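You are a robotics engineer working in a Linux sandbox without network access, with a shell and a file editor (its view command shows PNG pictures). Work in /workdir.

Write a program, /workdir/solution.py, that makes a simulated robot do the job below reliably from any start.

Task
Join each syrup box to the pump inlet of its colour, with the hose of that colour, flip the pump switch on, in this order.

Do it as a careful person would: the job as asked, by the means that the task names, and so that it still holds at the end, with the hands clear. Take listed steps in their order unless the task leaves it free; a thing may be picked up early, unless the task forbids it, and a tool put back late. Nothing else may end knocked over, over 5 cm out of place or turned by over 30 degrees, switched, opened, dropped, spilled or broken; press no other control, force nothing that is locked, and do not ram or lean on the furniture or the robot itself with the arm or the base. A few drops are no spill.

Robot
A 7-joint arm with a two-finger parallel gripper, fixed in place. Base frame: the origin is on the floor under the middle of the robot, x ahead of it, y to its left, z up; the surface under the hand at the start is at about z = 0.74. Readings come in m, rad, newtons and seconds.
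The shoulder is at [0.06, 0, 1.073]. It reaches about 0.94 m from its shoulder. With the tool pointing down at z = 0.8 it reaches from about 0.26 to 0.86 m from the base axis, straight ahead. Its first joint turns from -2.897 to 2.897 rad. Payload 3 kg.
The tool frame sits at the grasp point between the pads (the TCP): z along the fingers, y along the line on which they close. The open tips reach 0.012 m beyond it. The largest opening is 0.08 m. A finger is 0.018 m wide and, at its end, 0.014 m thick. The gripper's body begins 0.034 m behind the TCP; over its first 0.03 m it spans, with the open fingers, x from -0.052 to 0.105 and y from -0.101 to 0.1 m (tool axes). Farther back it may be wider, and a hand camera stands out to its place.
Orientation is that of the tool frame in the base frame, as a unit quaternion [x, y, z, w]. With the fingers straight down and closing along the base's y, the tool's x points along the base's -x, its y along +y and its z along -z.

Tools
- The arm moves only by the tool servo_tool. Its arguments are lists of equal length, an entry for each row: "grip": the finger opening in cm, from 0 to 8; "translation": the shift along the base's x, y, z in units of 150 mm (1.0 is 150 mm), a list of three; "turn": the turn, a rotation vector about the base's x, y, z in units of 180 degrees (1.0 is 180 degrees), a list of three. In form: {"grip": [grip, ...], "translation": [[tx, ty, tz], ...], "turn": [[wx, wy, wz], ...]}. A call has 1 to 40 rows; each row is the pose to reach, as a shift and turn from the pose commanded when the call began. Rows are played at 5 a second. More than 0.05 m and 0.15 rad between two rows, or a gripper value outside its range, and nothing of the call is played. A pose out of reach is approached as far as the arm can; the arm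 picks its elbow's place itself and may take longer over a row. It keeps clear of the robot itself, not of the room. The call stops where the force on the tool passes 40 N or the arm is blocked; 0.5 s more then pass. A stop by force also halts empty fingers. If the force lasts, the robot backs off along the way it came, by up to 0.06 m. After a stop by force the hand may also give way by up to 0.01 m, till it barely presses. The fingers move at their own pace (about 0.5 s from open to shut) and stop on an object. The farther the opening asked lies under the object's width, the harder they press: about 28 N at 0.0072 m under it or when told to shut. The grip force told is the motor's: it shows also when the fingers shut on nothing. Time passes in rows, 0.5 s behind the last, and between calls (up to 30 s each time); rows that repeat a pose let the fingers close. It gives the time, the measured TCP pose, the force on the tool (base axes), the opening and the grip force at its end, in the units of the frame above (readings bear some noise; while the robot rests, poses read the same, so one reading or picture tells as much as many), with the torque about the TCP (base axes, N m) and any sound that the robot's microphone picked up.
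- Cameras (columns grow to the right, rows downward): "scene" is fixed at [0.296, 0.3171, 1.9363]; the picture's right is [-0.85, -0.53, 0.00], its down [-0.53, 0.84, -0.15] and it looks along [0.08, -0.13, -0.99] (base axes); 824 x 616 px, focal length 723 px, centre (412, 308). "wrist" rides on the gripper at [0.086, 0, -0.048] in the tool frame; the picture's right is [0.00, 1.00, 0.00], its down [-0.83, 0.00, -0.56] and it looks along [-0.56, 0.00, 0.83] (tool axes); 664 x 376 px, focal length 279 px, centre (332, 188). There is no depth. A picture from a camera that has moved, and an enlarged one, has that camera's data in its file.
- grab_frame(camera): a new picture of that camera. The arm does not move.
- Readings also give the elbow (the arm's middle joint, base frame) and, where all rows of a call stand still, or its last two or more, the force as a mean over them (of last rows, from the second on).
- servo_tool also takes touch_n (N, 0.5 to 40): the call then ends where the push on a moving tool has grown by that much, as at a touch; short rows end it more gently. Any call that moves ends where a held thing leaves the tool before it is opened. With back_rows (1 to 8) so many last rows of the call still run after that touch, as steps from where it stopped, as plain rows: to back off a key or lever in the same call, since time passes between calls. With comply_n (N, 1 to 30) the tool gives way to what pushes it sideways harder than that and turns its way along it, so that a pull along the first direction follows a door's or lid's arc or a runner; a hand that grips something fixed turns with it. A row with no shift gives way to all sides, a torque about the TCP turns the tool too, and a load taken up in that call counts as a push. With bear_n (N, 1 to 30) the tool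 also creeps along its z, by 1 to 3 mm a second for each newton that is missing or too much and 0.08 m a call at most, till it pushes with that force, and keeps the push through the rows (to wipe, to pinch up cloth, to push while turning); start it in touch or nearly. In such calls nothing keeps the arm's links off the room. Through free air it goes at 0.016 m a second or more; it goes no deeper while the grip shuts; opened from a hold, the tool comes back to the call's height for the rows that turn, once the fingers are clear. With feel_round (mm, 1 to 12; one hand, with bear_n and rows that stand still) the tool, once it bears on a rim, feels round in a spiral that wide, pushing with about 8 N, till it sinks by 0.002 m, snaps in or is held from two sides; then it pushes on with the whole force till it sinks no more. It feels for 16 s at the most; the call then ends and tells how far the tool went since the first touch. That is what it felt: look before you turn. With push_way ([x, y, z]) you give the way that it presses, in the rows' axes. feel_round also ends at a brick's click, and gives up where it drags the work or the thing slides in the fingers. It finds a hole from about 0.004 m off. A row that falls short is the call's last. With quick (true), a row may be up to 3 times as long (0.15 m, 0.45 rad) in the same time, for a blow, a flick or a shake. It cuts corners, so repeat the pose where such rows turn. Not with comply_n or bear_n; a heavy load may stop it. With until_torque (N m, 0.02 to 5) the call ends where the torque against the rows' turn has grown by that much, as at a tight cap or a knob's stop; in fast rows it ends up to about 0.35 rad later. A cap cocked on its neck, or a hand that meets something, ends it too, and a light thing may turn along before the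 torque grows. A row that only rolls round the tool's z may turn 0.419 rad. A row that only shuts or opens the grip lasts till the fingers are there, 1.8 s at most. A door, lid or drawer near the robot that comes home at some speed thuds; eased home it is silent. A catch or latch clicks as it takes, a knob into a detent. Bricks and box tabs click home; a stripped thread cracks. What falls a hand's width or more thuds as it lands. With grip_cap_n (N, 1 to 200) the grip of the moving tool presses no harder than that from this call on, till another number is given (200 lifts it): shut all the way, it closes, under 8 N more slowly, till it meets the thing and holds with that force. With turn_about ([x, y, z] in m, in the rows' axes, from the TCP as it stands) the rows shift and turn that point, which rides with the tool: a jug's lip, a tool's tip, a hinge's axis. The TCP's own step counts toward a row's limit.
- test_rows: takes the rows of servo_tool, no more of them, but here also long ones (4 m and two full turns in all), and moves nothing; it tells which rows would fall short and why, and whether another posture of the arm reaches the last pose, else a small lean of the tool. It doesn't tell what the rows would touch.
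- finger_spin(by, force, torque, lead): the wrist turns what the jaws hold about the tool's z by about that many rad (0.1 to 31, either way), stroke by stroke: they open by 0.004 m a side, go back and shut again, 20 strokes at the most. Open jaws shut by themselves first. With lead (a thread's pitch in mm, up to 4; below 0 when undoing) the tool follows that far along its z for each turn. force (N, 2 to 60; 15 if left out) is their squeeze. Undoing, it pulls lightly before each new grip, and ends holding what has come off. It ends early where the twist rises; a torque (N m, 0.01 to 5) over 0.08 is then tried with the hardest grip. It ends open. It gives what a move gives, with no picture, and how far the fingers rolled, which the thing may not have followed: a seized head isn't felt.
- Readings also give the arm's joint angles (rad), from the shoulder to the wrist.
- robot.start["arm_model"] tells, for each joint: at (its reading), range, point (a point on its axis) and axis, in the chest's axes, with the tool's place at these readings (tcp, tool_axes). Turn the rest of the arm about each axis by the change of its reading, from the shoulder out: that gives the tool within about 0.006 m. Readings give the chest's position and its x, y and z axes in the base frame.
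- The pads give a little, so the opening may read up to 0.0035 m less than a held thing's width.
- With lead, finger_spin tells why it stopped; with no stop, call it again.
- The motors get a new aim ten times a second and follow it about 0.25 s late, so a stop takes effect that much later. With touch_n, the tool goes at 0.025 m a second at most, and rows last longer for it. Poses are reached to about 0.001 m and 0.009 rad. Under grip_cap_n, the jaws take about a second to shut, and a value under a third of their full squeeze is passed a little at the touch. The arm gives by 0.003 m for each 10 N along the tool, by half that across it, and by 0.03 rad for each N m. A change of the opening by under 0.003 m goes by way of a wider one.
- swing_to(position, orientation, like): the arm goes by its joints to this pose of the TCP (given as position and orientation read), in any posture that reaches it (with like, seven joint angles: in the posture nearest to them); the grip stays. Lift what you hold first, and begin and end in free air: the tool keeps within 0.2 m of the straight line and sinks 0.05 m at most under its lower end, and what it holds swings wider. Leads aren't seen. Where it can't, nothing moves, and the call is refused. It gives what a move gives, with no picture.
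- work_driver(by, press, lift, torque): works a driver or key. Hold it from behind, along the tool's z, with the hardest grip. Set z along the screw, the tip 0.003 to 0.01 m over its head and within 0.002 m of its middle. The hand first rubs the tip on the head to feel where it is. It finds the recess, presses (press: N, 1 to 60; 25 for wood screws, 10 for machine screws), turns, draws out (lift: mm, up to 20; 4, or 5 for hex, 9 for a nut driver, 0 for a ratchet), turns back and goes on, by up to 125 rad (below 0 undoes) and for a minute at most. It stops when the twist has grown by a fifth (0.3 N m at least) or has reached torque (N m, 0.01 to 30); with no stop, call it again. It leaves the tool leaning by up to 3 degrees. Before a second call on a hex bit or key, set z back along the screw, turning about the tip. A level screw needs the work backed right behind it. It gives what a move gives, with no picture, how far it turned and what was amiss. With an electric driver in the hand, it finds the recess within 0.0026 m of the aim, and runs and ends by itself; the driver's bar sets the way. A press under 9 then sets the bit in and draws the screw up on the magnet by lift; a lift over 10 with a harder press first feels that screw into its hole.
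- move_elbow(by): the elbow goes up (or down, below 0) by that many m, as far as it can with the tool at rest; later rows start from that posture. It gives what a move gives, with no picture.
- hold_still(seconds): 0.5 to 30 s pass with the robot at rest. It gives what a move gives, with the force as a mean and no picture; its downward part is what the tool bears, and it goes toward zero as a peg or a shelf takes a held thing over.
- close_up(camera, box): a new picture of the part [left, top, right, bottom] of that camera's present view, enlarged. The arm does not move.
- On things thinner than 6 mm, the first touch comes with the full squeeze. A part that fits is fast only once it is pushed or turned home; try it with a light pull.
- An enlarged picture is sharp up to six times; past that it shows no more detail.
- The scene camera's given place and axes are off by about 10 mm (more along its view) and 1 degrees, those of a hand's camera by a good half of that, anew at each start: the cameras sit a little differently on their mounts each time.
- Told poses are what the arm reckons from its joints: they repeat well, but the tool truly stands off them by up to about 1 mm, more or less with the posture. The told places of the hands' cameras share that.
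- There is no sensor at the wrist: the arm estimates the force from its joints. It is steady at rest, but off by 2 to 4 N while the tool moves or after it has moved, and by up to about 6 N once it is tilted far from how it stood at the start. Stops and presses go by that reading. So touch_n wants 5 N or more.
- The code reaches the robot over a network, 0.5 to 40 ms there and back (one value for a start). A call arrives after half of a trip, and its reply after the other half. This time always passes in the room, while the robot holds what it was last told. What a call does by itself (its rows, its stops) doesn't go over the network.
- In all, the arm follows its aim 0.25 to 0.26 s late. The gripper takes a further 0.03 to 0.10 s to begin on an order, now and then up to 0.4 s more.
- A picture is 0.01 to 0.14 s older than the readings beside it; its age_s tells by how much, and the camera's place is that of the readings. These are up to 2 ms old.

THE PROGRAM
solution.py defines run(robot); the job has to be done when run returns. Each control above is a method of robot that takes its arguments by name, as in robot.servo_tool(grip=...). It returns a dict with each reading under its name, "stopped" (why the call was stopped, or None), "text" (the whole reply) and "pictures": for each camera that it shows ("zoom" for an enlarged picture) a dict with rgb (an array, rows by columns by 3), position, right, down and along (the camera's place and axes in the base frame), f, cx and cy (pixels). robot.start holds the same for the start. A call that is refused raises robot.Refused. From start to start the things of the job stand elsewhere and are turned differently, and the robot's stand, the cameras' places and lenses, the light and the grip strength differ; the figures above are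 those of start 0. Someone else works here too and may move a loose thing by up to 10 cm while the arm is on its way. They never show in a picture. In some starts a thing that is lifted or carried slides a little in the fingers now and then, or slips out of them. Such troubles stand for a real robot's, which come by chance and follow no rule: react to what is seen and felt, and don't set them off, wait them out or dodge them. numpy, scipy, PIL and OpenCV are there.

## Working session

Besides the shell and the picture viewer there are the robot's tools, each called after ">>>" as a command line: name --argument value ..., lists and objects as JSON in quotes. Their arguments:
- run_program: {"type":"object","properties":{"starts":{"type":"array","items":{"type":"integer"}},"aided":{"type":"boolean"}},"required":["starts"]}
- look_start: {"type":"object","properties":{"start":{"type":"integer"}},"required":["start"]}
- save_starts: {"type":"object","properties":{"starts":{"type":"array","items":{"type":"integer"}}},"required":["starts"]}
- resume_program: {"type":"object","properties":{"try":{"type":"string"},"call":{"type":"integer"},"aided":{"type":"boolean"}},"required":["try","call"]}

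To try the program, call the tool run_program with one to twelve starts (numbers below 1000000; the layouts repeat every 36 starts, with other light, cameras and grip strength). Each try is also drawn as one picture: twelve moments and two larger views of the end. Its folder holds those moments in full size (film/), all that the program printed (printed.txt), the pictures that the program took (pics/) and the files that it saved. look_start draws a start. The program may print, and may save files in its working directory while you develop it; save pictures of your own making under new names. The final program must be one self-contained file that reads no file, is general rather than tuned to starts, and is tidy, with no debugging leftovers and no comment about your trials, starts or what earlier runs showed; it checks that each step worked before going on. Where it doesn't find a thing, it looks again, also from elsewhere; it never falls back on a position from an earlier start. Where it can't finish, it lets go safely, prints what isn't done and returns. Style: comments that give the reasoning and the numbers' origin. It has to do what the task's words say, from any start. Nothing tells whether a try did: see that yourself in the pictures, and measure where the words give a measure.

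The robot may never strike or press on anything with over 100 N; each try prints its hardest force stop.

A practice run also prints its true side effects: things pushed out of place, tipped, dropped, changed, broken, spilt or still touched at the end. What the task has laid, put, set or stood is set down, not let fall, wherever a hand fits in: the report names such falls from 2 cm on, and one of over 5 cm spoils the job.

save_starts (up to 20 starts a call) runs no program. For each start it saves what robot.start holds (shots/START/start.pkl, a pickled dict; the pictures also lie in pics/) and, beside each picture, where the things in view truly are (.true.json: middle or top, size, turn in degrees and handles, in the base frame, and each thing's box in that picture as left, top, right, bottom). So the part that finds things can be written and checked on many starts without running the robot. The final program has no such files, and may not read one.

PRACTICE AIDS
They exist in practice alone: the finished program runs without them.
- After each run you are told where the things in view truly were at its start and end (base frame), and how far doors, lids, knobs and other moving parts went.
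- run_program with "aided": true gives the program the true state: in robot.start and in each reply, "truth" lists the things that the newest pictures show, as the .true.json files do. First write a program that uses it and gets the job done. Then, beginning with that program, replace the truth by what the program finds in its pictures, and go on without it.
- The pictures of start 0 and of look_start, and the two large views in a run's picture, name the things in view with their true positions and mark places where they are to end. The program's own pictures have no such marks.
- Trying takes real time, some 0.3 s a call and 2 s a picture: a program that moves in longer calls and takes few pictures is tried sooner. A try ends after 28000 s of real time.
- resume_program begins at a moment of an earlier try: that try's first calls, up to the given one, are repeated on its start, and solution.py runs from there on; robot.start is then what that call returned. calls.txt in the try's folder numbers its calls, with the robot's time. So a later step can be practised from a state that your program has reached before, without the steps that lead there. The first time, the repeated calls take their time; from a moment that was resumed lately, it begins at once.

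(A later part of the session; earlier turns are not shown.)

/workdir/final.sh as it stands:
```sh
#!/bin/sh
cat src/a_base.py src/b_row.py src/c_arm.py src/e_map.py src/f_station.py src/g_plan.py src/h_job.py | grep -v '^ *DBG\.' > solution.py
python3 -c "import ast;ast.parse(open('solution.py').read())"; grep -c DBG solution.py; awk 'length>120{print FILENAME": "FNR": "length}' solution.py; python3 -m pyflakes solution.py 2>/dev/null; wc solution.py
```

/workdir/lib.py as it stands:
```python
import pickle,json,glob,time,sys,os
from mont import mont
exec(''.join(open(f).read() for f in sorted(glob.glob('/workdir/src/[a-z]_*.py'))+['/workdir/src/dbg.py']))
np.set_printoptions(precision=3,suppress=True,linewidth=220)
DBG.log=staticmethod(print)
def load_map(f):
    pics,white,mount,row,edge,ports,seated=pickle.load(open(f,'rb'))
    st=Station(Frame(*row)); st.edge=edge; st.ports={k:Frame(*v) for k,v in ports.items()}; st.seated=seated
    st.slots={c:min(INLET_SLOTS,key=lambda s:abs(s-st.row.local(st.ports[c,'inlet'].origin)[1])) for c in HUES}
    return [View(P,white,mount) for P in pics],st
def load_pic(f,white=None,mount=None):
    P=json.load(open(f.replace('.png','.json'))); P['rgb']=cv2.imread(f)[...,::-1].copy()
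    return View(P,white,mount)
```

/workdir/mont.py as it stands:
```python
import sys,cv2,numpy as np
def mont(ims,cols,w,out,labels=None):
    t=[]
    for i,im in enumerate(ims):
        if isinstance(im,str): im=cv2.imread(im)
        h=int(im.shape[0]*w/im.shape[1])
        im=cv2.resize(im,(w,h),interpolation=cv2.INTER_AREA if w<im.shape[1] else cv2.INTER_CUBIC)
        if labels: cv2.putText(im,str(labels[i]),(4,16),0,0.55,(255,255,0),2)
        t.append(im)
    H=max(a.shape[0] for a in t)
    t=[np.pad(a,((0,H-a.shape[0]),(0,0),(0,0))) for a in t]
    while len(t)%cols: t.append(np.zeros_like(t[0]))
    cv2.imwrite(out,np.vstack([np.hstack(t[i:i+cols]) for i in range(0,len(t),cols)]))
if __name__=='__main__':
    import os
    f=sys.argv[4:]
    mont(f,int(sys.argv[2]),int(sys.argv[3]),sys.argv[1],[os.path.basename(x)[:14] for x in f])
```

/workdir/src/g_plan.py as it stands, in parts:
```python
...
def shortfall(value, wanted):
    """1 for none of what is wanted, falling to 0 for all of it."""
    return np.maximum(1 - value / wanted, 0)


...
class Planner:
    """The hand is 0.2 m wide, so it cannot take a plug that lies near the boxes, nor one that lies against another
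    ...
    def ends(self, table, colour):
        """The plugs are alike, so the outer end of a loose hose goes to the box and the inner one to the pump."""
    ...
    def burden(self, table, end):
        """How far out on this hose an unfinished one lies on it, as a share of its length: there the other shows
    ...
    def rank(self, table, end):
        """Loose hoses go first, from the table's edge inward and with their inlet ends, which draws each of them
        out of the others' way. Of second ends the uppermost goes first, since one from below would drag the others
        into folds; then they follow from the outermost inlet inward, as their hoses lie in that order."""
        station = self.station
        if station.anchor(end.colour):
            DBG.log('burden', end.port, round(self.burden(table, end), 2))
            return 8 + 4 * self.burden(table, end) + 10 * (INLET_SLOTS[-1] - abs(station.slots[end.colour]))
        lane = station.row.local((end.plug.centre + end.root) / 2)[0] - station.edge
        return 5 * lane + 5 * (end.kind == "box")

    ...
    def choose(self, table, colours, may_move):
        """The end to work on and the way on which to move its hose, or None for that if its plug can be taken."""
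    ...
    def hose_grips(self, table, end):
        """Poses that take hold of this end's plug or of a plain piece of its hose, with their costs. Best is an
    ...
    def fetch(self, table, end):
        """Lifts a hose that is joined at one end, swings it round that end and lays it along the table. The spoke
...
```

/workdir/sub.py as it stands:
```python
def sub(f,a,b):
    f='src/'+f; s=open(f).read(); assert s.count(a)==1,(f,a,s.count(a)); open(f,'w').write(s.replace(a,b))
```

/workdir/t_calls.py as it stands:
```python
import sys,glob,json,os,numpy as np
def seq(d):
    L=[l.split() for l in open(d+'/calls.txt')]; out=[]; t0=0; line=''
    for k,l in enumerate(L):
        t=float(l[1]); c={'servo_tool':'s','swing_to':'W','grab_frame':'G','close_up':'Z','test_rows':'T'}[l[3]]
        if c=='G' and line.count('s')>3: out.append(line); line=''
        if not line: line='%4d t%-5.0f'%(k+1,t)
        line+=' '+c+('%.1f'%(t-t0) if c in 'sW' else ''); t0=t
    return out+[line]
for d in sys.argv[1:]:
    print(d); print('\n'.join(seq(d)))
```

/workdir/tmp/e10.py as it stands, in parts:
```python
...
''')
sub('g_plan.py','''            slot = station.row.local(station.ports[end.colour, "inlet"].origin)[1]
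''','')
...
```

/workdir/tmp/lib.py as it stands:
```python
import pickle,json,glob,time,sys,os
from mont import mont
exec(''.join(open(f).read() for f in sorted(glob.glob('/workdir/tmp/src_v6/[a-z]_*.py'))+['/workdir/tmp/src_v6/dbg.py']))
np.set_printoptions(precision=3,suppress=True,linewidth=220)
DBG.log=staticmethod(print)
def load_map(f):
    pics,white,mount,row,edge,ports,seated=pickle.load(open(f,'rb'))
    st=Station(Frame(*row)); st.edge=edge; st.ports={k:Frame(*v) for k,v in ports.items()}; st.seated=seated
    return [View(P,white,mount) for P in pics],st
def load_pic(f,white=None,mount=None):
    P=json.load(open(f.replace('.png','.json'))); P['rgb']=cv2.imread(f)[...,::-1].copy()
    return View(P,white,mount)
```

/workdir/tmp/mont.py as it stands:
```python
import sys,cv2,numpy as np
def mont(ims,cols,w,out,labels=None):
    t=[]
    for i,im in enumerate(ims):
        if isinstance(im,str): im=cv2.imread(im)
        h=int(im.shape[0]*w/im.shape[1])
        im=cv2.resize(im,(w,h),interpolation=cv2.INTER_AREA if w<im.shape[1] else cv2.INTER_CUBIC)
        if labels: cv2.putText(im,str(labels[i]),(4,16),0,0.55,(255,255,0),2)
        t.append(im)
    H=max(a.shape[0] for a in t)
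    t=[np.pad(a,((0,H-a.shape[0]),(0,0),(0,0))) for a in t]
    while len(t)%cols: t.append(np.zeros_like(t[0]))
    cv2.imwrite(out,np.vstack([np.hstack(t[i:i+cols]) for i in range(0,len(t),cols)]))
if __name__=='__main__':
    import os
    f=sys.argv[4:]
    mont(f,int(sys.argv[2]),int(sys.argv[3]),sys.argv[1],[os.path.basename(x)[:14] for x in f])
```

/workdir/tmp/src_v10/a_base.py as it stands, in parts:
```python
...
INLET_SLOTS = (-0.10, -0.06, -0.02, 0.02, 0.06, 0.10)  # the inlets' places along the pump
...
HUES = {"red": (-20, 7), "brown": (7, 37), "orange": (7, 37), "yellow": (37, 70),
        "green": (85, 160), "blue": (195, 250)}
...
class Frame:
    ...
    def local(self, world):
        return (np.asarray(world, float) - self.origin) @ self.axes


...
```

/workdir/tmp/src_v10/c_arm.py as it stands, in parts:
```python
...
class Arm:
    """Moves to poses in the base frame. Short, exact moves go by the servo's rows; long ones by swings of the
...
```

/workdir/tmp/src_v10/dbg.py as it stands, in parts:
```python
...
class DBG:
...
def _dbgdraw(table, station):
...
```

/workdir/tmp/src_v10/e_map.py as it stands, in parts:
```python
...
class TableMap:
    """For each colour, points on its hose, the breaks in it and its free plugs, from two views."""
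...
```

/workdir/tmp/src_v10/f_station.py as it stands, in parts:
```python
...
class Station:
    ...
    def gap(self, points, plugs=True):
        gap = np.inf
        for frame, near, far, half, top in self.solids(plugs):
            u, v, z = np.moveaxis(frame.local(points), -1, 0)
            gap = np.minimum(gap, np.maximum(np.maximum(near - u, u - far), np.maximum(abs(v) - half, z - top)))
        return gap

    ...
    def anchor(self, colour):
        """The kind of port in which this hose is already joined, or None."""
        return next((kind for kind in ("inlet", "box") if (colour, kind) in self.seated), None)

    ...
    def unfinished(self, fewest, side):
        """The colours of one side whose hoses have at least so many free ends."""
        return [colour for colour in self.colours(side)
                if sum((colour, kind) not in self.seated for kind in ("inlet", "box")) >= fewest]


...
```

View /workdir/tmp/m.png

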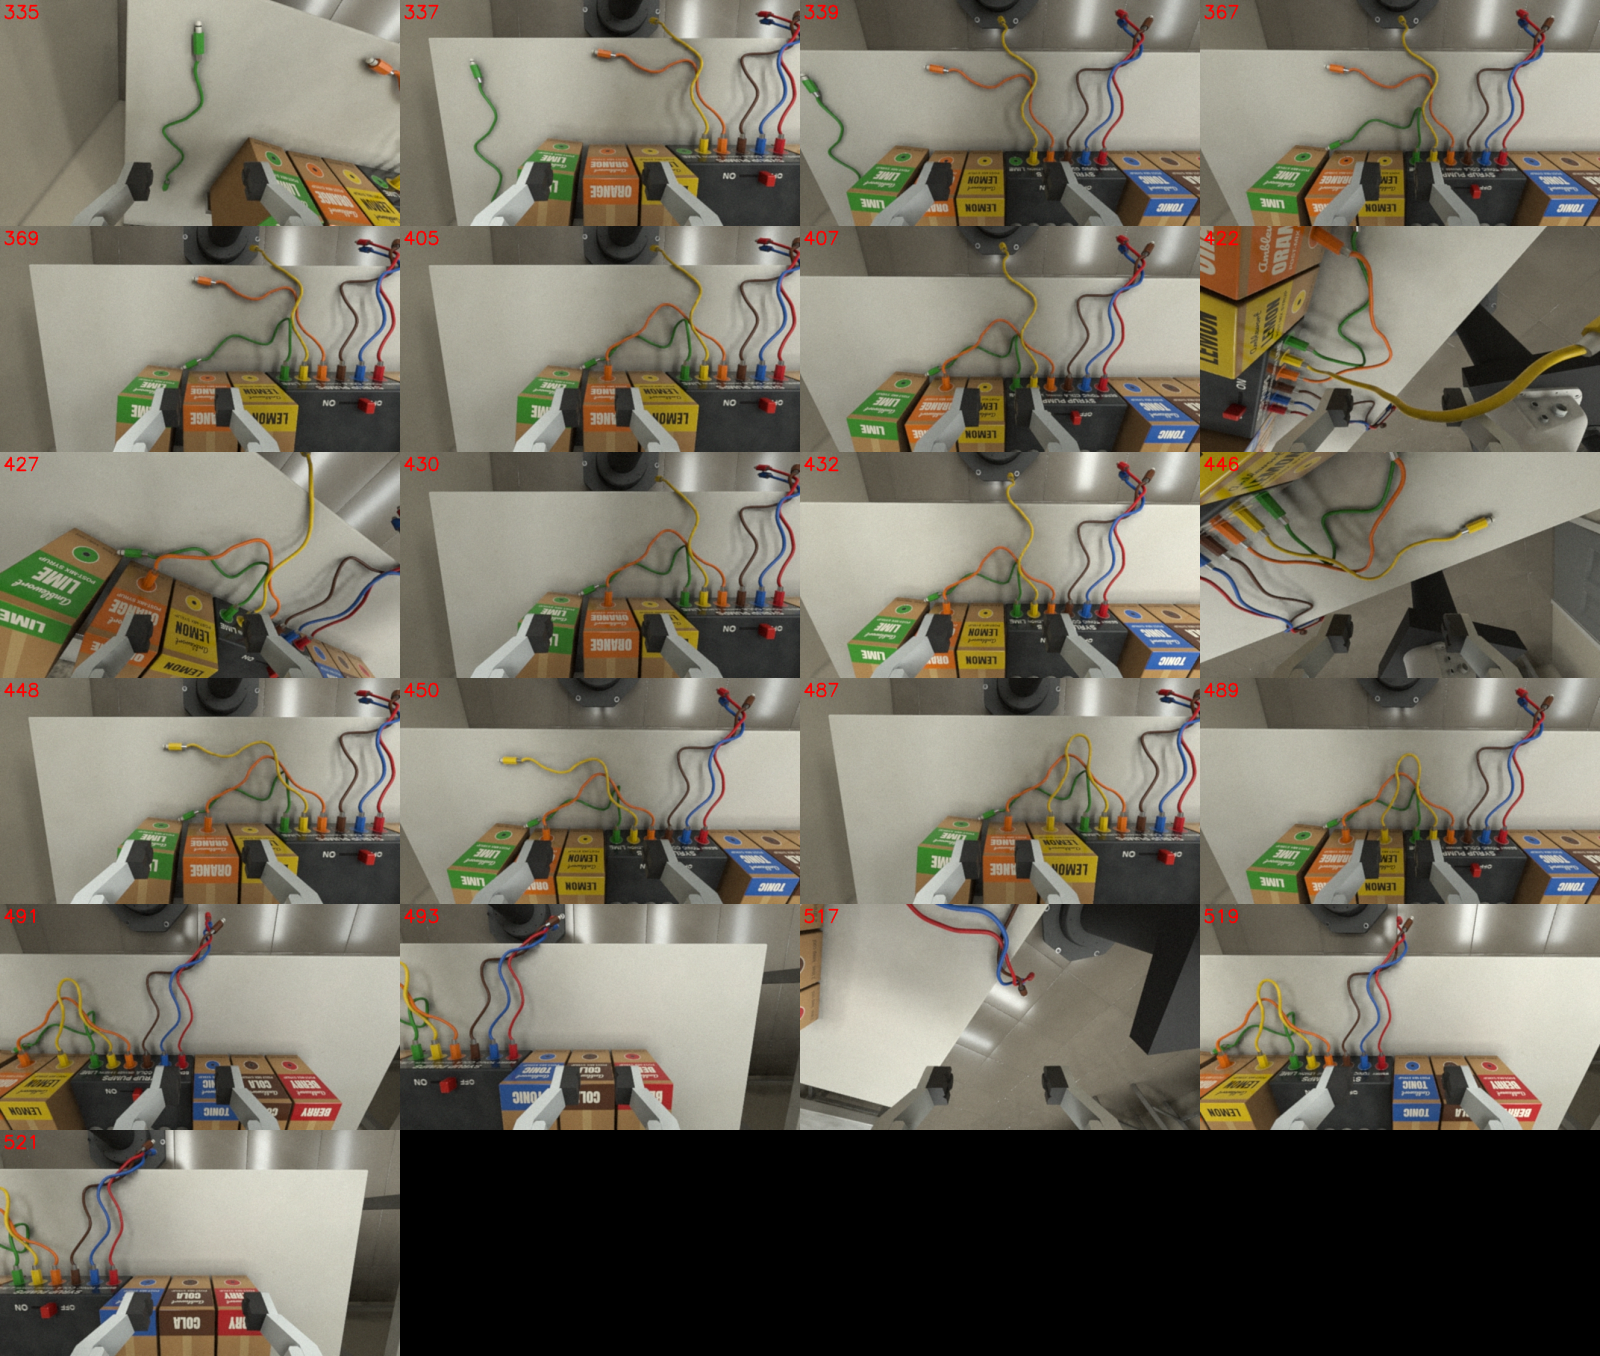

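```bash
cd /workdir && cat > t_89.py <<'E'
from lib import *
from lib import _dbgdraw
class R: start=pickle.load(open('shots/17/start.pkl','rb'))
arm=Arm(R)
vs,st=load_map('runs/043_start89/d019_map.pkl'); white=vs[0].white
mount=pickle.load(open('runs/043_start89/d019_map.pkl','rb'))[2]
allp=set(st.ports)
def state(a,b,seated):
    st.seated=set(seated)
    views=[load_pic('runs/044_start89/pics/%03d_wrist.png'%k,white,mount) for k in (a,b)]
    T=TableMap(views,st); P=Planner(arm,st); DBG.pair=_dbgdraw(T,st); DBG.last='tmp/x.png'
    return T,P
inl={(c,'inlet') for c in HUES}
if __name__=='__main__':
    ims=[]
    for a,b,s in ((282,284,inl-{('green','inlet')}),(301,303,inl-{('green','inlet')}),(319,321,inl-{('green','inlet')}),(367,369,inl),(405,407,inl|{('orange','box')}),(487,489,inl|{('orange','box'),('yellow','box')})):
        T,P=state(a,b,s); print(a,b)
        e,way=P.choose(T,st.unfinished(2,-1) or st.unfinished(1,-1),True); print('  ->',e and e.port,way is not None)
        for e in P.ends(T,'green'):
            g,c=P.hose_grips(T,e); print('   grips',len(g),np.isfinite(c).sum(), 'fetch',P.fetch(T,e)[0] if st.anchor('green') else '')
        ims.append(DBG.pair[0])
    mont(ims,2,780,'tmp/m.png')
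E
python3 t_89.py
```

```text
282 284
pick? ('green', 'box') [-197. -436.  749.] yaw -85 facing -41  clear 0.081 beside 0.040 0
shift? ('green', 'inlet') GUESS cost 3.7 plug [-208.  -74.] 91 to [-131. -214.] 91 grip [-200. -314.] -56 0 z13 to [-123. -454.] -56
  -> ('green', 'inlet') True
   grips 1200 1200 fetch 
   grips 1188 1188 fetch 
301 303
pick? ('green', 'box') [ -97. -529.  750.] yaw -44 facing 1  clear 0.035 beside 0.040 0
shift? ('green', 'inlet') GUESS cost 1.9 plug [-336. -345.] 141 to [-181. -345.] 141 grip [-227. -438.] -10 0 z13 to [ -72. -438.] -10
  -> ('green', 'inlet') True
   grips 612 612 fetch 
   grips 600 600 fetch 
319 321
pick? ('green', 'box') [  64. -537.  747.] yaw -36 facing -0  clear -0.007 beside 0.040 0
shift? ('green', 'inlet') GUESS cost 1.3 plug [-260. -394.] 155 to [-161. -394.] 155 grip [-232. -409.] -9 0 z13 to [-134. -409.] -9
  -> ('green', 'inlet') True
   grips 1152 854 fetch 
   grips 1140 844 fetch 
367 369
burden ('yellow', 'box') 0.0
burden ('orange', 'box') 0.48
burden ('green', 'box') 0.0
pick? ('orange', 'box') [-206. -270.  749.] yaw -99 facing -74  clear 0.086 beside 0.040 0
pick? ('green', 'box') [ -21. -297.  748.] yaw -73 facing -54  clear -0.042 beside 0.040 0
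fetch? ('green', 'box') seen cost 2.7 plug [ -21. -297.] -73 to [-140. -294.] -95 grip [ -48. -247.] -20 25 z16 to [-135. -236.] -50
  -> ('orange', 'box') False
fetch? ('green', 'box') seen cost 2.7 plug [ -21. -297.] -73 to [-140. -294.] -95 grip [ -48. -247.] -20 25 z16 to [-135. -236.] -50
   grips 696 79 fetch 2.7332990543657645
405 407
burden ('yellow', 'box') 0.0
burden ('green', 'box') 0.0
pick? ('green', 'box') [ -21. -300.  747.] yaw -62 facing -42  clear -0.036 beside 0.010 0
fetch? ('yellow', 'box') GUESS cost 2.7 plug [-332. -154.] -162 to [-175. -304.] -90 grip [-233. -109.] 56 0 z13 to [-175. -195.] 144
  -> ('yellow', 'box') True
   grips 432 63 fetch inf
487 489
burden ('green', 'box') 0.0
pick? ('green', 'box') [ -21. -303.  748.] yaw -66 facing -45  clear -0.039 beside 0.014 0
  -> None False
   grips 396 28 fetch inf
```

View /workdir/tmp/m.png

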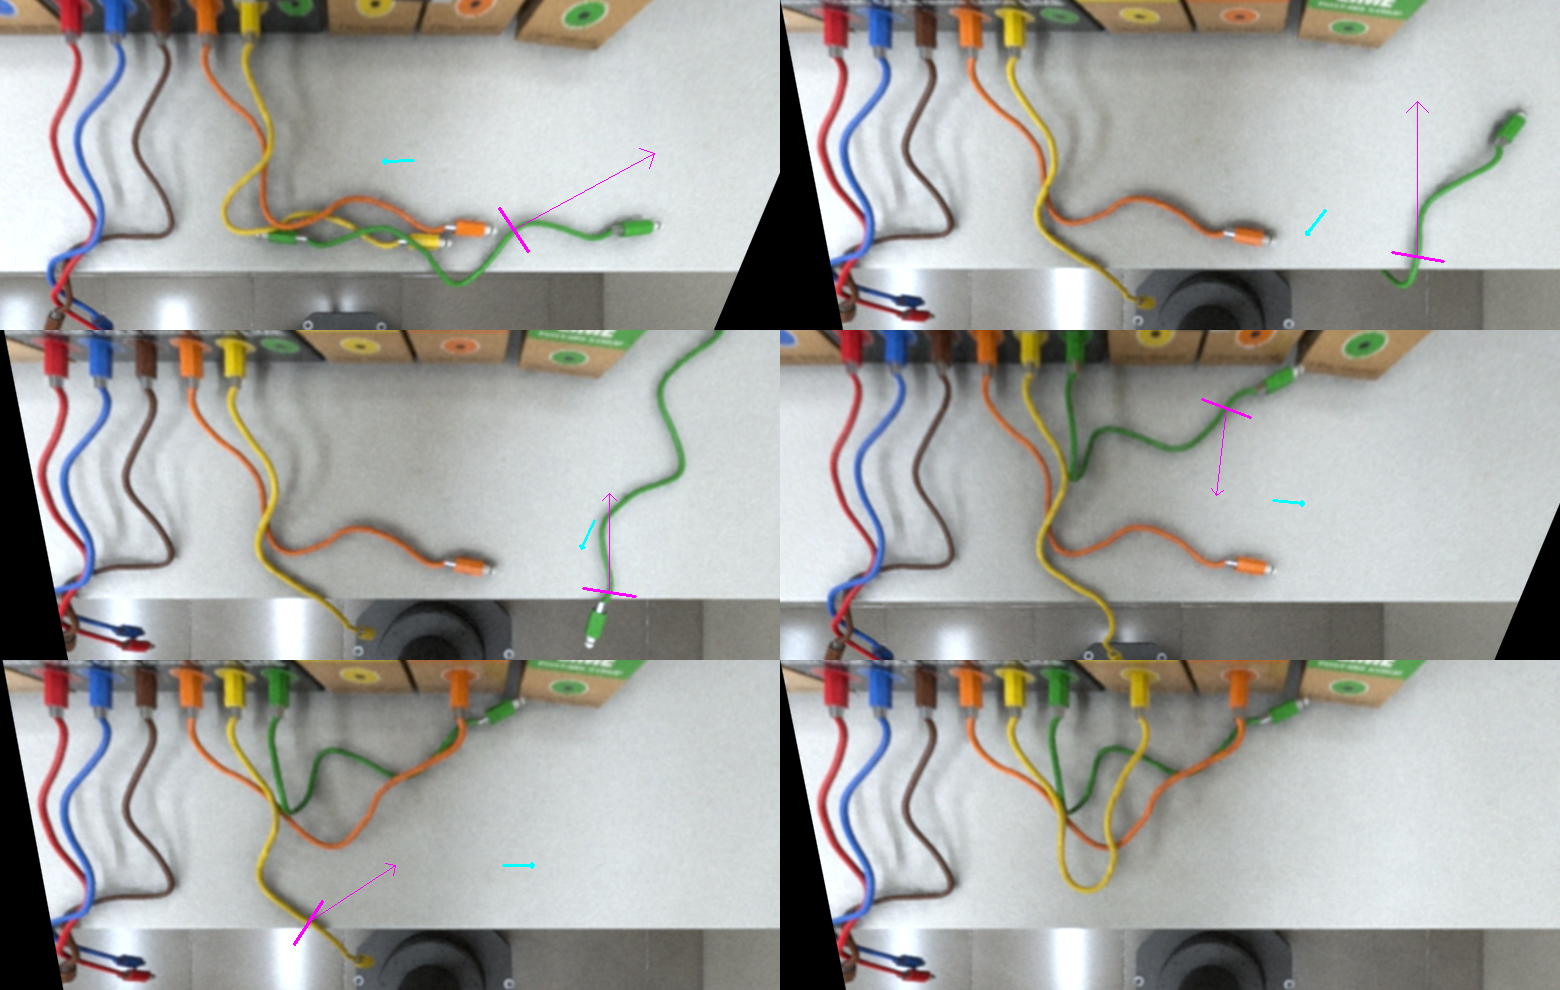

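```bash
cd /workdir && cp -r src tmp/src_v11 && python3 - <<'E'
from sub import sub
sub('g_plan.py','''        into folds; then they follow from the outermost inlet inward, as their hoses lie in that order."""''',
'''        into folds; then they follow from the outermost inlet inward, as their hoses lie in that order. A plug
        within 8 cm of the boxes does not wait its turn, as the next joined hose would arch over it for good."""''')
sub('g_plan.py','''            return 8 + 4 * self.burden(table, end) + 10 * (INLET_SLOTS[-1] - abs(station.slots[end.colour]))''',
'''            cornered = end.seen * min(2 * shortfall(station.gap(end.plug.centre, plugs=False), 0.08), 1)
            return (8 + 4 * self.burden(table, end) - 3.5 * cornered
                    + 10 * (INLET_SLOTS[-1] - abs(station.slots[end.colour])))''')
E
python3 t_89.py | grep -A9 '^367'
cat > t_corner.py <<'E'
from lib import *
import re
DBG.log=staticmethod(lambda *a:None); DBG.shift=lambda *a:None
for f in sys.argv[1:]:
    try: raw=pickle.load(open(f,'rb'))
    except Exception: continue
    if len(raw)!=7 or len(raw[6])<3: continue
    class R: start=pickle.load(open('shots/%d/start.pkl'%(int(re.search(r'start(\d+)',f).group(1))%36),'rb'))
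    views,st=load_map(f)
    side=np.sign(np.mean([st.row.local(w.origin)[1] for w in views]))
    if st.unfinished(2,side) or len(st.unfinished(1,side))<2: continue
    T=TableMap(views,st); P=Planner(Arm(R),st)
    ends=[e for c in st.unfinished(1,side) for e in P.ends(T,c)]
    g=[(e.colour,round(float(st.gap(e.plug.centre,plugs=False)),3),round(P.burden(T,e),2)) for e in ends if e.seen]
    print(f,'NEAR' if any(x[1]<0.08 for x in g) else '',g)
E
ls -d runs/*/ | wc -l; ls runs/0[34]*/d*_map.pkl | wc -l; time (ls runs/0[34]*/d*_map.pkl | tail -700 | timeout 200 xargs -n 60 -P 2 python3 t_corner.py > tmp/corner.txt); wc -l tmp/corner.txt; grep NEAR tmp/corner.txt
```

```text
367 369
burden ('yellow', 'box') 0.0
burden ('orange', 'box') 0.48
burden ('green', 'box') 0.0
pick? ('orange', 'box') [-206. -270.  749.] yaw -99 facing -74  clear 0.086 beside 0.040 0
pick? ('green', 'box') [ -21. -297.  748.] yaw -73 facing -54  clear -0.042 beside 0.040 0
fetch? ('green', 'box') seen cost 2.7 plug [ -21. -297.] -73 to [-140. -294.] -95 grip [ -48. -247.] -20 25 z16 to [-135. -236.] -50
  -> ('green', 'box') True
fetch? ('green', 'box') seen cost 2.7 plug [ -21. -297.] -73 to [-140. -294.] -95 grip [ -48. -247.] -20 25 z16 to [-135. -236.] -50
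   grips 696 79 fetch 2.7332990543657645
106
1043
264 tmp/corner.txt
runs/035_start57/d109_map.pkl NEAR [('brown', 0.028, np.float64(0.66))]
runs/039_start60/d128_map.pkl NEAR [('green', 0.036, np.float64(0.0))]
runs/039_start60/d136_map.pkl NEAR [('green', 0.027, np.float64(0.0))]
runs/039_start60/d210_map.pkl NEAR [('yellow', 0.022, np.float64(0.96))]
runs/039_start60/d213_map.pkl NEAR [('yellow', 0.025, np.float64(0.0)), ('orange', 0.15, np.float64(0.0))]
runs/039_start60/d215_map.pkl NEAR [('yellow', 0.026, np.float64(0.0)), ('orange', 0.152, np.float64(0.0))]
runs/039_start60/d217_map.pkl NEAR [('yellow', 0.027, np.float64(0.0)), ('orange', 0.15, np.float64(0.0))]
real	1m6.132s
user	2m5.533s
sys	0m4.736s
```

```bash
cd /workdir && ./final.sh && cp solution.py tmp/final_v12.py && grep -n -A16 'def rank' solution.py
```

```text
0
  1807  12504 100373 solution.py
1186:    def rank(self, table, end):
1187-        """Loose hoses go first, from the table's edge inward and with their inlet ends, which draws each of them
1188-        out of the others' way. Of second ends the uppermost goes first, since one from below would drag the others
1189-        into folds; then they follow from the outermost inlet inward, as their hoses lie in that order. A plug
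1190-        within 8 cm of the boxes does not wait its turn, as the next joined hose would arch over it for good."""
1191-        station = self.station
1192-        if station.anchor(end.colour):
1193-            cornered = end.seen * min(2 * shortfall(station.gap(end.plug.centre, plugs=False), 0.08), 1)
1194-            return (8 + 4 * self.burden(table, end) - 3.5 * cornered
1195-                    + 10 * (INLET_SLOTS[-1] - abs(station.slots[end.colour])))
1196-        lane = station.row.local((end.plug.centre + end.root) / 2)[0] - station.edge
1197-        return 5 * lane + 5 * (end.kind == "box")
1198-
1199-    def tries_at(self, point):
1200-        return sum(np.linalg.norm(point[:2] - spot[:2]) < 0.012 for spot in self.tried)
1201-
1202-    def choose(self, table, colours, may_move):
```

>>> run_program --starts '[122,128,131,134,137,140]'

```text
start 122: the program ran to its end; ended at 1435 s after 886 calls; force stops 1, the hardest at 40 N; side effects: sy orange hose a on the floor; sy orange hose b on the floor; picture: runs/045_start122/film.png
truly, at the start (base frame, m): brown hose middle [0.002, 0.581, 0.744]; brown hose plug middle [-0.121, 0.71, 0.748], turned 45.0 degrees; brown hose plug middle [0.13, 0.458, 0.748], turned -135.0 degrees; orange hose middle [0.399, 0.402, 0.745]; orange hose plug middle [0.273, 0.527, 0.748], turned 47.0 degrees; orange hose plug middle [0.534, 0.286, 0.748], turned -130.0 degrees; red hose middle [0.002, 0.673, 0.744]; red hose plug middle [-0.136, 0.785, 0.748], turned 52.0 degrees; red hose plug middle [0.145, 0.567, 0.748], turned -128.0 degrees; green hose middle [0.38, 0.253, 0.744]; green hose plug middle [0.249, 0.374, 0.748], turned 48.0 degrees; green hose plug middle [0.515, 0.137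, 0.748], turned -132.0 degrees; blue hose middle [0.09, 0.692, 0.744]; blue hose plug middle [-0.032, 0.822, 0.748], turned 44.0 degrees; blue hose plug middle [0.216, 0.567, 0.748], turned -136.0 degrees; yellow hose middle [0.462, 0.332, 0.746]
truly, at the end (base frame, m): brown hose middle [0.133, 0.617, 0.776]; brown hose plug middle [0.107, 0.759, 0.785], turned -43.0 degrees; brown hose plug middle [0.277, 0.589, 0.785], turned -47.0 degrees; orange hose plug middle [0.184, 0.175, 0.008], turned 151.0 degrees; red hose middle [0.077, 0.678, 0.772]; red hose plug middle [0.043, 0.823, 0.785], turned -44.0 degrees; red hose plug middle [0.22, 0.645, 0.785], turned -47.0 degrees; green hose middle [0.392, 0.354, 0.773]; green hose plug middle [0.36, 0.501, 0.785], turned -44.0 degrees; green hose plug middle [0.526, 0.311, 0.785], turned -57.0 degrees; blue hose middle [0.137, 0.582, 0.772]; blue hose plug middle [0.17, 0.695, 0.785], turned -45.0 degrees; blue hose plug middle [0.249, 0.616, 0.785], turned -45.0 degrees; yellow hose middle [0.309, 0.412, 0.775]; yellow hose plug middle [0.333, 0.53, 0.785], turned -44.0 degrees; yellow hose plug middle [0.414, 0.453, 0.785], turned -45.0 degrees
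Stopped: not all plugs could be joined
Not done: the orange hose at its inlet, the orange hose at its box, the pump switch

start 128: the program ran to its end; ended at 1191 s after 758 calls; force stops 0; side effects: none; picture: runs/045_start128/film.png
truly, at the start (base frame, m): brown hose middle [0.006, 0.542, 0.744]; brown hose plug middle [-0.128, 0.659, 0.748], turned 50.0 degrees; brown hose plug middle [0.144, 0.43, 0.748], turned -130.0 degrees; orange hose middle [0.459, 0.29, 0.744]; orange hose plug middle [0.33, 0.412, 0.748], turned 48.0 degrees; orange hose plug middle [0.593, 0.172, 0.748], turned -133.0 degrees; red hose middle [0.067, 0.587, 0.744]; red hose plug middle [-0.057, 0.716, 0.748], turned 45.0 degrees; red hose plug middle [0.197, 0.463, 0.748], turned -133.0 degrees; green hose middle [0.303, 0.221, 0.744]; green hose plug middle [0.176, 0.346, 0.748], turned 47.0 degrees; green hose plug middle [0.435, 0.101, 0.748], turned -133.0 degrees; blue hose middle [0.121, 0.601, 0.744]; blue hose plug middle [-0.011, 0.721, 0.748], turned 50.0 degrees; blue hose plug middle [0.254, 0.483, 0.748], turned -132.0 degrees; yellow hose middle [0.393, 0.249, 0.744]
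truly, at the end (base frame, m): brown hose middle [0.136, 0.547, 0.774]; brown hose plug middle [0.107, 0.689, 0.785], turned -43.0 degrees; brown hose plug middle [0.277, 0.519, 0.785], turned -47.0 degrees; orange hose middle [0.334, 0.345, 0.781]; orange hose plug middle [0.307, 0.489, 0.785], turned -43.0 degrees; orange hose plug middle [0.477, 0.319, 0.785], turned -46.0 degrees; red hose middle [0.09, 0.61, 0.766]; red hose plug middle [0.025, 0.747, 0.785], turned -37.0 degrees; red hose plug middle [0.221, 0.574, 0.785], turned -44.0 degrees; green hose middle [0.39, 0.287, 0.779]; green hose plug middle [0.363, 0.432, 0.785], turned -43.0 degrees; green hose plug middle [0.54, 0.256, 0.785], turned -47.0 degrees; blue hose middle [0.127, 0.545, 0.774]; blue hose plug middle [0.169, 0.626, 0.785], turned -49.0 degrees; blue hose plug middle [0.249, 0.547, 0.785], turned -46.0 degrees; yellow hose middle [0.328, 0.338, 0.778]
All six hoses are joined and the pump is on.

start 131: the program ran to its end; ended at 1156 s after 701 calls; force stops 1, the hardest at 40 N; side effects: none; picture: runs/045_start131/film.png
truly, at the start (base frame, m): brown hose middle [0.512, 0.046, 0.744]; brown hose plug middle [0.627, 0.182, 0.748], turned -39.0 degrees; brown hose plug middle [0.402, -0.093, 0.748], turned 141.0 degrees; orange hose middle [0.294, -0.405, 0.744]; orange hose plug middle [0.411, -0.271, 0.748], turned -40.0 degrees; orange hose plug middle [0.183, -0.544, 0.748], turned 140.0 degrees; red hose middle [0.548, -0.061, 0.746]; red hose plug middle [0.655, 0.078, 0.748], turned -31.0 degrees; red hose plug middle [0.435, -0.199, 0.748], turned 140.0 degrees; green hose middle [0.188, -0.291, 0.744]; green hose plug middle [0.302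, -0.154, 0.748], turned -39.0 degrees; green hose plug middle [0.08, -0.432, 0.748], turned 141.0 degrees; blue hose middle [0.623, 0.034, 0.753]; blue hose plug middle [0.763, 0.148, 0.748], turned 127.0 degrees; blue hose plug middle [0.491, -0.088, 0.748], turned -40.0 degrees; yellow hose middle [0.262, -0.327, 0.744]
truly, at the end (base frame, m): brown hose middle [0.546, -0.063, 0.78]; brown hose plug middle [0.689, -0.036, 0.785], turned -133.0 degrees; brown hose plug middle [0.519, -0.206, 0.785], turned -137.0 degrees; orange hose middle [0.344, -0.264, 0.774]; orange hose plug middle [0.49, -0.236, 0.785], turned -133.0 degrees; orange hose plug middle [0.319, -0.407, 0.784], turned -134.0 degrees; red hose middle [0.599, 0.0, 0.777]; red hose plug middle [0.743, 0.043, 0.785], turned -128.0 degrees; red hose plug middle [0.575, -0.15, 0.785], turned -137.0 degrees; green hose middle [0.303, -0.336, 0.776]; green hose plug middle [0.433, -0.292, 0.785], turned -133.0 degrees; green hose plug middle [0.256, -0.47, 0.785], turned -137.0 degrees; blue hose middle [0.526, -0.073, 0.773]; blue hose plug middle [0.625, -0.099, 0.785], turned 44.0 degrees; blue hose plug middle [0.545, -0.178, 0.784], turned 46.0 degrees; yellow hose middle [0.351, -0.231, 0.766]
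All six hoses are joined and the pump is on.

start 134: the program ran to its end; ended at 1029 s after 628 calls; force stops 2, the hardest at 40 N; side effects: none; picture: runs/045_start134/film.png
truly, at the start (base frame, m): brown hose middle [0.485, 0.332, 0.744]; brown hose plug middle [0.479, 0.51, 0.748], turned 3.0 degrees; brown hose plug middle [0.499, 0.154, 0.748], turned -177.0 degrees; orange hose middle [0.65, -0.196, 0.744]; orange hose plug middle [0.626, -0.015, 0.748], turned 18.0 degrees; orange hose plug middle [0.733, -0.354, 0.748], turned -162.0 degrees; red hose middle [0.55, 0.356, 0.744]; red hose plug middle [0.54, 0.533, 0.748], turned 5.0 degrees; red hose plug middle [0.568, 0.178, 0.748], turned -175.0 degrees; green hose middle [0.494, -0.181, 0.744]; green hose plug middle [0.514, -0.004, 0.748], turned -5.0 degrees; green hose plug middle [0.482, -0.358, 0.748], turned 175.0 degrees; blue hose middle [0.625, 0.309, 0.744]; blue hose plug middle [0.613, 0.487, 0.748], turned 5.0 degrees; blue hose plug middle [0.643, 0.132, 0.748], turned -175.0 degrees; yellow hose middle [0.546, -0.044, 0.744]
truly, at the end (base frame, m): brown hose middle [0.58, 0.241, 0.776]; brown hose plug middle [0.662, 0.362, 0.785], turned -89.0 degrees; brown hose plug middle [0.663, 0.12, 0.785], turned -91.0 degrees; orange hose middle [0.58, -0.052, 0.766]; orange hose plug middle [0.663, 0.079, 0.785], turned -88.0 degrees; orange hose plug middle [0.662, -0.161, 0.785], turned -92.0 degrees; red hose middle [0.58, 0.326, 0.772]; red hose plug middle [0.655, 0.453, 0.785], turned -88.0 degrees; red hose plug middle [0.662, 0.201, 0.785], turned -92.0 degrees; green hose middle [0.584, -0.126, 0.774]; green hose plug middle [0.663, -0.001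, 0.785], turned -88.0 degrees; green hose plug middle [0.663, -0.251, 0.785], turned -92.0 degrees; blue hose middle [0.561, 0.221, 0.769]; blue hose plug middle [0.662, 0.272, 0.785], turned -89.0 degrees; blue hose plug middle [0.662, 0.16, 0.785], turned -91.0 degrees; yellow hose middle [0.562, -0.021, 0.772]
All six hoses are joined and the pump is on.

start 137: the program ran to its end; ended at 1037 s after 616 calls; force stops 0; side effects: none; picture: runs/045_start137/film.png
truly, at the start (base frame, m): brown hose middle [0.351, 0.44, 0.746]; brown hose plug middle [0.348, 0.618, 0.748], turned 2.0 degrees; brown hose plug middle [0.368, 0.264, 0.749], turned -174.0 degrees; orange hose middle [0.5, -0.134, 0.744]; orange hose plug middle [0.488, 0.05, 0.748], turned 13.0 degrees; orange hose plug middle [0.571, -0.296, 0.748], turned -166.0 degrees; red hose middle [0.405, 0.375, 0.747]; red hose plug middle [0.41, 0.552, 0.749], turned -4.0 degrees; red hose plug middle [0.421, 0.199, 0.748], turned -175.0 degrees; green hose middle [0.346, -0.102, 0.745]; green hose plug middle [0.346, 0.076, 0.752], turned 1.0 degrees; green hose plug middle [0.358, -0.28, 0.748], turned -176.0 degrees; blue hose middle [0.463, 0.416, 0.744]; blue hose plug middle [0.449, 0.594, 0.748], turned 5.0 degrees; blue hose plug middle [0.483, 0.239, 0.748], turned -175.0 degrees; yellow hose middle [0.365, -0.013, 0.746]
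truly, at the end (base frame, m): brown hose middle [0.43, 0.291, 0.782]; brown hose plug middle [0.512, 0.412, 0.785], turned -89.0 degrees; brown hose plug middle [0.513, 0.171, 0.785], turned -92.0 degrees; orange hose middle [0.43, -0.005, 0.781]; orange hose plug middle [0.513, 0.129, 0.785], turned -88.0 degrees; orange hose plug middle [0.513, -0.112, 0.785], turned -92.0 degrees; red hose middle [0.435, 0.374, 0.775]; red hose plug middle [0.513, 0.502, 0.785], turned -89.0 degrees; red hose plug middle [0.512, 0.251, 0.785], turned -92.0 degrees; green hose middle [0.434, -0.076, 0.775]; green hose plug middle [0.513, 0.05, 0.785], turned -89.0 degrees; green hose plug middle [0.513, -0.202, 0.785], turned -91.0 degrees; blue hose middle [0.411, 0.261, 0.771]; blue hose plug middle [0.512, 0.322, 0.785], turned -89.0 degrees; blue hose plug middle [0.512, 0.21, 0.785], turned -90.0 degrees; yellow hose middle [0.411, 0.033, 0.773]
All six hoses are joined and the pump is on.

start 140: the program ran to its end; ended at 1031 s after 636 calls; force stops 0; side effects: none; picture: runs/045_start140/film.png
truly, at the start (base frame, m): brown hose middle [0.381, 0.377, 0.744]; brown hose plug middle [0.366, 0.555, 0.748], turned 6.0 degrees; brown hose plug middle [0.402, 0.201, 0.748], turned -174.0 degrees; orange hose middle [0.505, -0.154, 0.744]; orange hose plug middle [0.505, 0.024, 0.748], turned 1.0 degrees; orange hose plug middle [0.512, -0.332, 0.748], turned -179.0 degrees; red hose middle [0.525, 0.387, 0.747]; red hose plug middle [0.537, 0.565, 0.748], turned 1.0 degrees; red hose plug middle [0.545, 0.209, 0.748], turned -179.0 degrees; green hose middle [0.415, -0.166, 0.744]; green hose plug middle [0.416, 0.012, 0.748], turned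 1.0 degrees; green hose plug middle [0.421, -0.344, 0.748], turned -179.0 degrees; blue hose middle [0.492, 0.307, 0.744]; blue hose plug middle [0.5, 0.485, 0.748], turned -1.0 degrees; blue hose plug middle [0.491, 0.129, 0.748], turned 179.0 degrees; yellow hose middle [0.469, -0.168, 0.744]
truly, at the end (base frame, m): brown hose middle [0.479, 0.241, 0.777]; brown hose plug middle [0.562, 0.362, 0.785], turned -89.0 degrees; brown hose plug middle [0.562, 0.12, 0.785], turned -91.0 degrees; orange hose middle [0.481, -0.042, 0.777]; orange hose plug middle [0.563, 0.079, 0.785], turned -88.0 degrees; orange hose plug middle [0.563, -0.162, 0.785], turned -91.0 degrees; red hose middle [0.472, 0.324, 0.771]; red hose plug middle [0.544, 0.455, 0.785], turned -86.0 degrees; red hose plug middle [0.562, 0.201, 0.785], turned -92.0 degrees; green hose middle [0.478, -0.124, 0.775]; green hose plug middle [0.563, -0.001, 0.785], turned -88.0 degrees; green hose plug middle [0.554, -0.27, 0.785], turned -111.0 degrees; blue hose middle [0.461, 0.218, 0.768]; blue hose plug middle [0.563, 0.272, 0.785], turned -89.0 degrees; blue hose plug middle [0.563, 0.16, 0.785], turned -91.0 degrees; yellow hose middle [0.47, -0.043, 0.773]
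All six hoses are joined and the pump is on.
```

```bash
cd /workdir; python3 t_calls.py runs/045_start122 | cut -c1-230 | head -32; python3 - <<'E'
import cv2,glob,re,numpy as np
from mont import mont
fs=sorted(glob.glob('runs/045_start122/pics/*_wrist.png'))
n=lambda f:int(re.search(r'(\d+)_wrist',f).group(1))
print([n(f) for f in fs])
E
```

```text
runs/045_start122
   1 t1     s1.0 W4.7 Z W1.4 G Z W1.9 Z W3.4 Z W1.9 s1.1 Z s1.4 W1.9 Z W3.2 Z W2.4 G W1.7 G W2.3 Z W4.5 s1.2 Z s1.2 Z s0.8 s2.0 s0.9 s1.6 W1.8 W2.1 Z s2.2 s2.0 s0.7 s0.8 s0.7 s0.8 s0.7 s0.7 s1.3 s6.5 W2.7
  48 t64    G W1.5 G W3.4 G W3.5 G W2.9 Z W4.4 s1.4 Z s1.6 Z s0.9 s1.9 s1.0 s1.5 W2.7 s2.2 s1.9 s0.7 s0.8 s0.7 s0.8 s0.7 s0.8 s1.2 s6.4 W4.8
  78 t112   G W2.6 G W2.9 Z W4.5 s1.5 Z s1.6 Z s0.9 s1.9 s1.0 s1.5 W1.4 W1.7 s2.1 s2.0 s0.7 s0.8 s0.7 s0.7 s0.8 s0.7 s1.0 s6.4 W4.6
 105 t154   G W2.7 G W3.0 s1.7 s0.9 s2.0 s0.9 s4.9 s3.6 s2.0 s0.9 s1.0 s0.9 s7.3
 120 t186   G W2.1 G W2.5 G W2.2 Z W3.4 s1.1 Z s1.4 Z s0.9 s1.9 s1.0 s1.5 W1.4 W1.6 s2.2 s1.9 s0.7 s0.8 s0.7 s0.8 s0.7 s0.8 s0.9 s6.4 W4.0
 149 t226   G W1.7 G W3.8 s1.6 s0.9 s1.9 s1.0 s2.7 s2.7 s2.0 s0.9 s1.0 s0.9 s7.3
 164 t255   G W2.0 G W1.5 G W2.4 Z W4.0 s1.1 Z s1.2 Z s0.8 s2.0 s0.9 s1.6 W2.0 W2.2 Z s2.2 s2.0 s0.7 s0.7 s0.8 s0.7 s0.8 s0.7 s1.3 s6.5 W2.9
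 194 t296   G W1.5 G W3.3 s1.5 s0.9 s2.0 s0.9 s4.1 s2.2 s0.9 s0.9 s1.0 s0.9 s7.3
 209 t324   G W1.5 G W2.3 G W3.8 s1.5 s1.0 s1.9 s0.9 s4.0 s2.1 s0.9 s1.0 s0.9 s1.0 s7.3
 226 t354   G W2.4 G W1.5 G W2.9 s1.6 s1.1 s1.9 s1.0 s3.8 s1.9 s0.9 s1.0 s0.9 s1.0 s7.3
 243 t383   G W1.6 G W1.5 G W3.4 s1.4 s1.0 s2.0 s0.9 s6.7 s3.3 s0.9 s1.0 s0.9 s1.0 s1.8 s0.9 s3.9 s5.0
 263 t420   G W2.7 G W1.5 G W3.0 s1.5 s0.9 s2.0 s0.9 s6.3 s3.3 s0.9 s1.0 s0.9 s0.9 s7.2
 280 t454   G W1.5 G W1.5 G W3.0 s1.3 s1.0 s1.9 s1.0 s5.4 s3.0 s0.9 s1.3 s1.1 s1.0 s6.8
 297 t484   G W1.5 G W1.7 G W3.6 s1.4 s1.0 s1.9 s1.0 s7.5 s3.4 s1.9 s1.0 s0.9 s1.0 s6.5
 314 t519   G s0.8 s2.5 s3.2 s4.9
 319 t530   G s3.0 s2.6 s3.2 s4.8
 324 t544   G W3.8 G W1.5 G W3.3 s1.5 s0.9 s2.1 s0.7 s2.0 s0.7 s0.9 s2.1 s0.8 s0.9 s0.8 s0.9 s2.0 s0.7 s1.0 s0.7 s0.9 s0.8 s0.9 s1.0 s6.5
 351 t581   G W1.7 G W2.3 G W4.0 s1.5 s1.0 s2.0 s0.7 s1.8 s0.7 s0.9 s2.0 s0.8 s1.6 s0.7 s0.9 s2.0 s1.5 s2.5 s0.7 s1.2 s0.7 s1.0 s0.9 s6.6
 378 t621   G W1.9 G W1.5 G W3.1 s1.4 s0.9 s1.9 s1.0 s5.7 s3.3 s1.9 s1.4 s0.9 s1.9 s2.5 s0.7 s3.2 s3.5 s3.0 s2.3 s1.5 s1.8 s4.4 s4.0 s4.3 s4.4 s5.2
 407 t689   G W5.7 G W1.6 G W3.8 s1.4 s0.9 s1.9 s1.0 s0.9 s1.0 s0.9 s6.1
 421 t714   G W2.7 G W1.5 G W4.4 s1.3 s1.0 s1.9 s1.0 s0.9 s0.9 s1.0 s6.6
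 435 t737   G W2.9 G W1.7 G W3.1 s1.4 s0.9 s1.9 s1.0 s0.9 s1.0 s0.9 s5.9
 449 t759   G W1.9 G W1.5 G W5.1 s1.5 s1.0 s1.9 s0.7 s1.8 s0.8 s0.9 s0.8 s1.8 s0.7 s1.8 s0.8 s0.9 s0.7 s1.9 s0.7 s2.3 s0.9 s1.0 s0.7 s0.9 s1.0 s6.3
 478 t799   G W2.0 G W1.5 G W4.2 s1.6 s0.9 s1.9 s0.7 s1.9 s0.7 s1.0 s0.7 s1.8 s0.8 s1.7 s0.9 s1.1 s0.7 s1.8 s0.8 s1.7 s0.8 s0.9 s0.8 s0.9 s0.9 s6.3
 507 t838   G W1.5 G W1.6 G W4.1 s1.6 s0.9 s2.1 s0.7 s1.4 s0.7 s1.0 s2.1 s0.7 s1.4 s0.8 s0.9 s2.0 s0.8 s0.9 s0.7 s1.0 s0.7 s1.0 s0.9 s6.5
 534 t874   G W2.0 G W2.3 G W3.8 s2.1 s0.9 s2.0 s0.9 s7.9 s3.4 s1.9 s0.9 s1.0 s0.9 s6.0
 551 t910   G W2.0 G W1.5 G W2.7 s1.5 s1.0 s1.9 s1.0 s0.9 s0.9 s1.0 s1.5 s1.2 s3.7 s5.7
 568 t937   G W2.6 G W2.6 G W4.7 s1.6 s0.9 s1.9 s1.0 s5.3 s10.4 s2.0 s0.9 s1.0 s0.9 s7.3
 585 t980   G W1.5 G W2.7 G W2.7 Z W4.1 s1.1 Z s1.1 Z s1.0 s1.9 s1.0 s1.5 W2.3 W2.1 Z s2.2 s1.9 s0.7 s0.8 s0.7 s0.8 s0.7 s0.7 s1.0 s6.5 W2.6
 615 t1022  G W2.5 G W4.6 s1.6 s0.9 s2.2 s0.7 s1.4 s0.9 s1.0 s2.1 s0.9 s5.1 s10.4 s2.2 s0.9 s1.0 s0.9 s7.2
 635 t1069  G W2.4 G W2.5 G W2.0 Z W3.6 s1.3 Z s1.1 Z s0.8 s1.9 s1.0 s1.5 W1.5 W1.7 W1.5 Z s2.2 s1.7 s0.8 s0.7 s0.8 s0.7 s0.7 s1.0 s6.4 W2.4
[0, 6, 24, 26, 57, 59, 62, 64, 94, 97, 127, 129, 145, 147, 149, 177, 179, 194, 196, 198, 227, 229, 243, 245, 248, 262, 264, 266, 280, 283, 285, 302, 304, 306, 321, 323, 325, 339, 341, 343, 357, 362, 368, 370, 372, 396, 398, 400, 424, 427, 429, 455, 458, 460, 470, 472, 474, 485, 487, 489, 499, 501, 503, 529, 531, 533, 559, 561, 563, 587, 589, 591, 605, 607, 609, 622, 624, 626, 640, 642, 644, 671, 673, 691, 693, 696, 722, 724, 751, 753, 755, 757, 759, 761, 763, 765, 791, 793, 795, 808, 810, 812, 843, 845, 859, 861, 863, 887, 889, 891, 893, 895, 897, 899, 901, 903, 905, 907, 909, 912, 914, 916, 918, 920, 922, 924, 926, 928, 930, 932, 934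, 936, 938, 940, 942, 944, 946]
```

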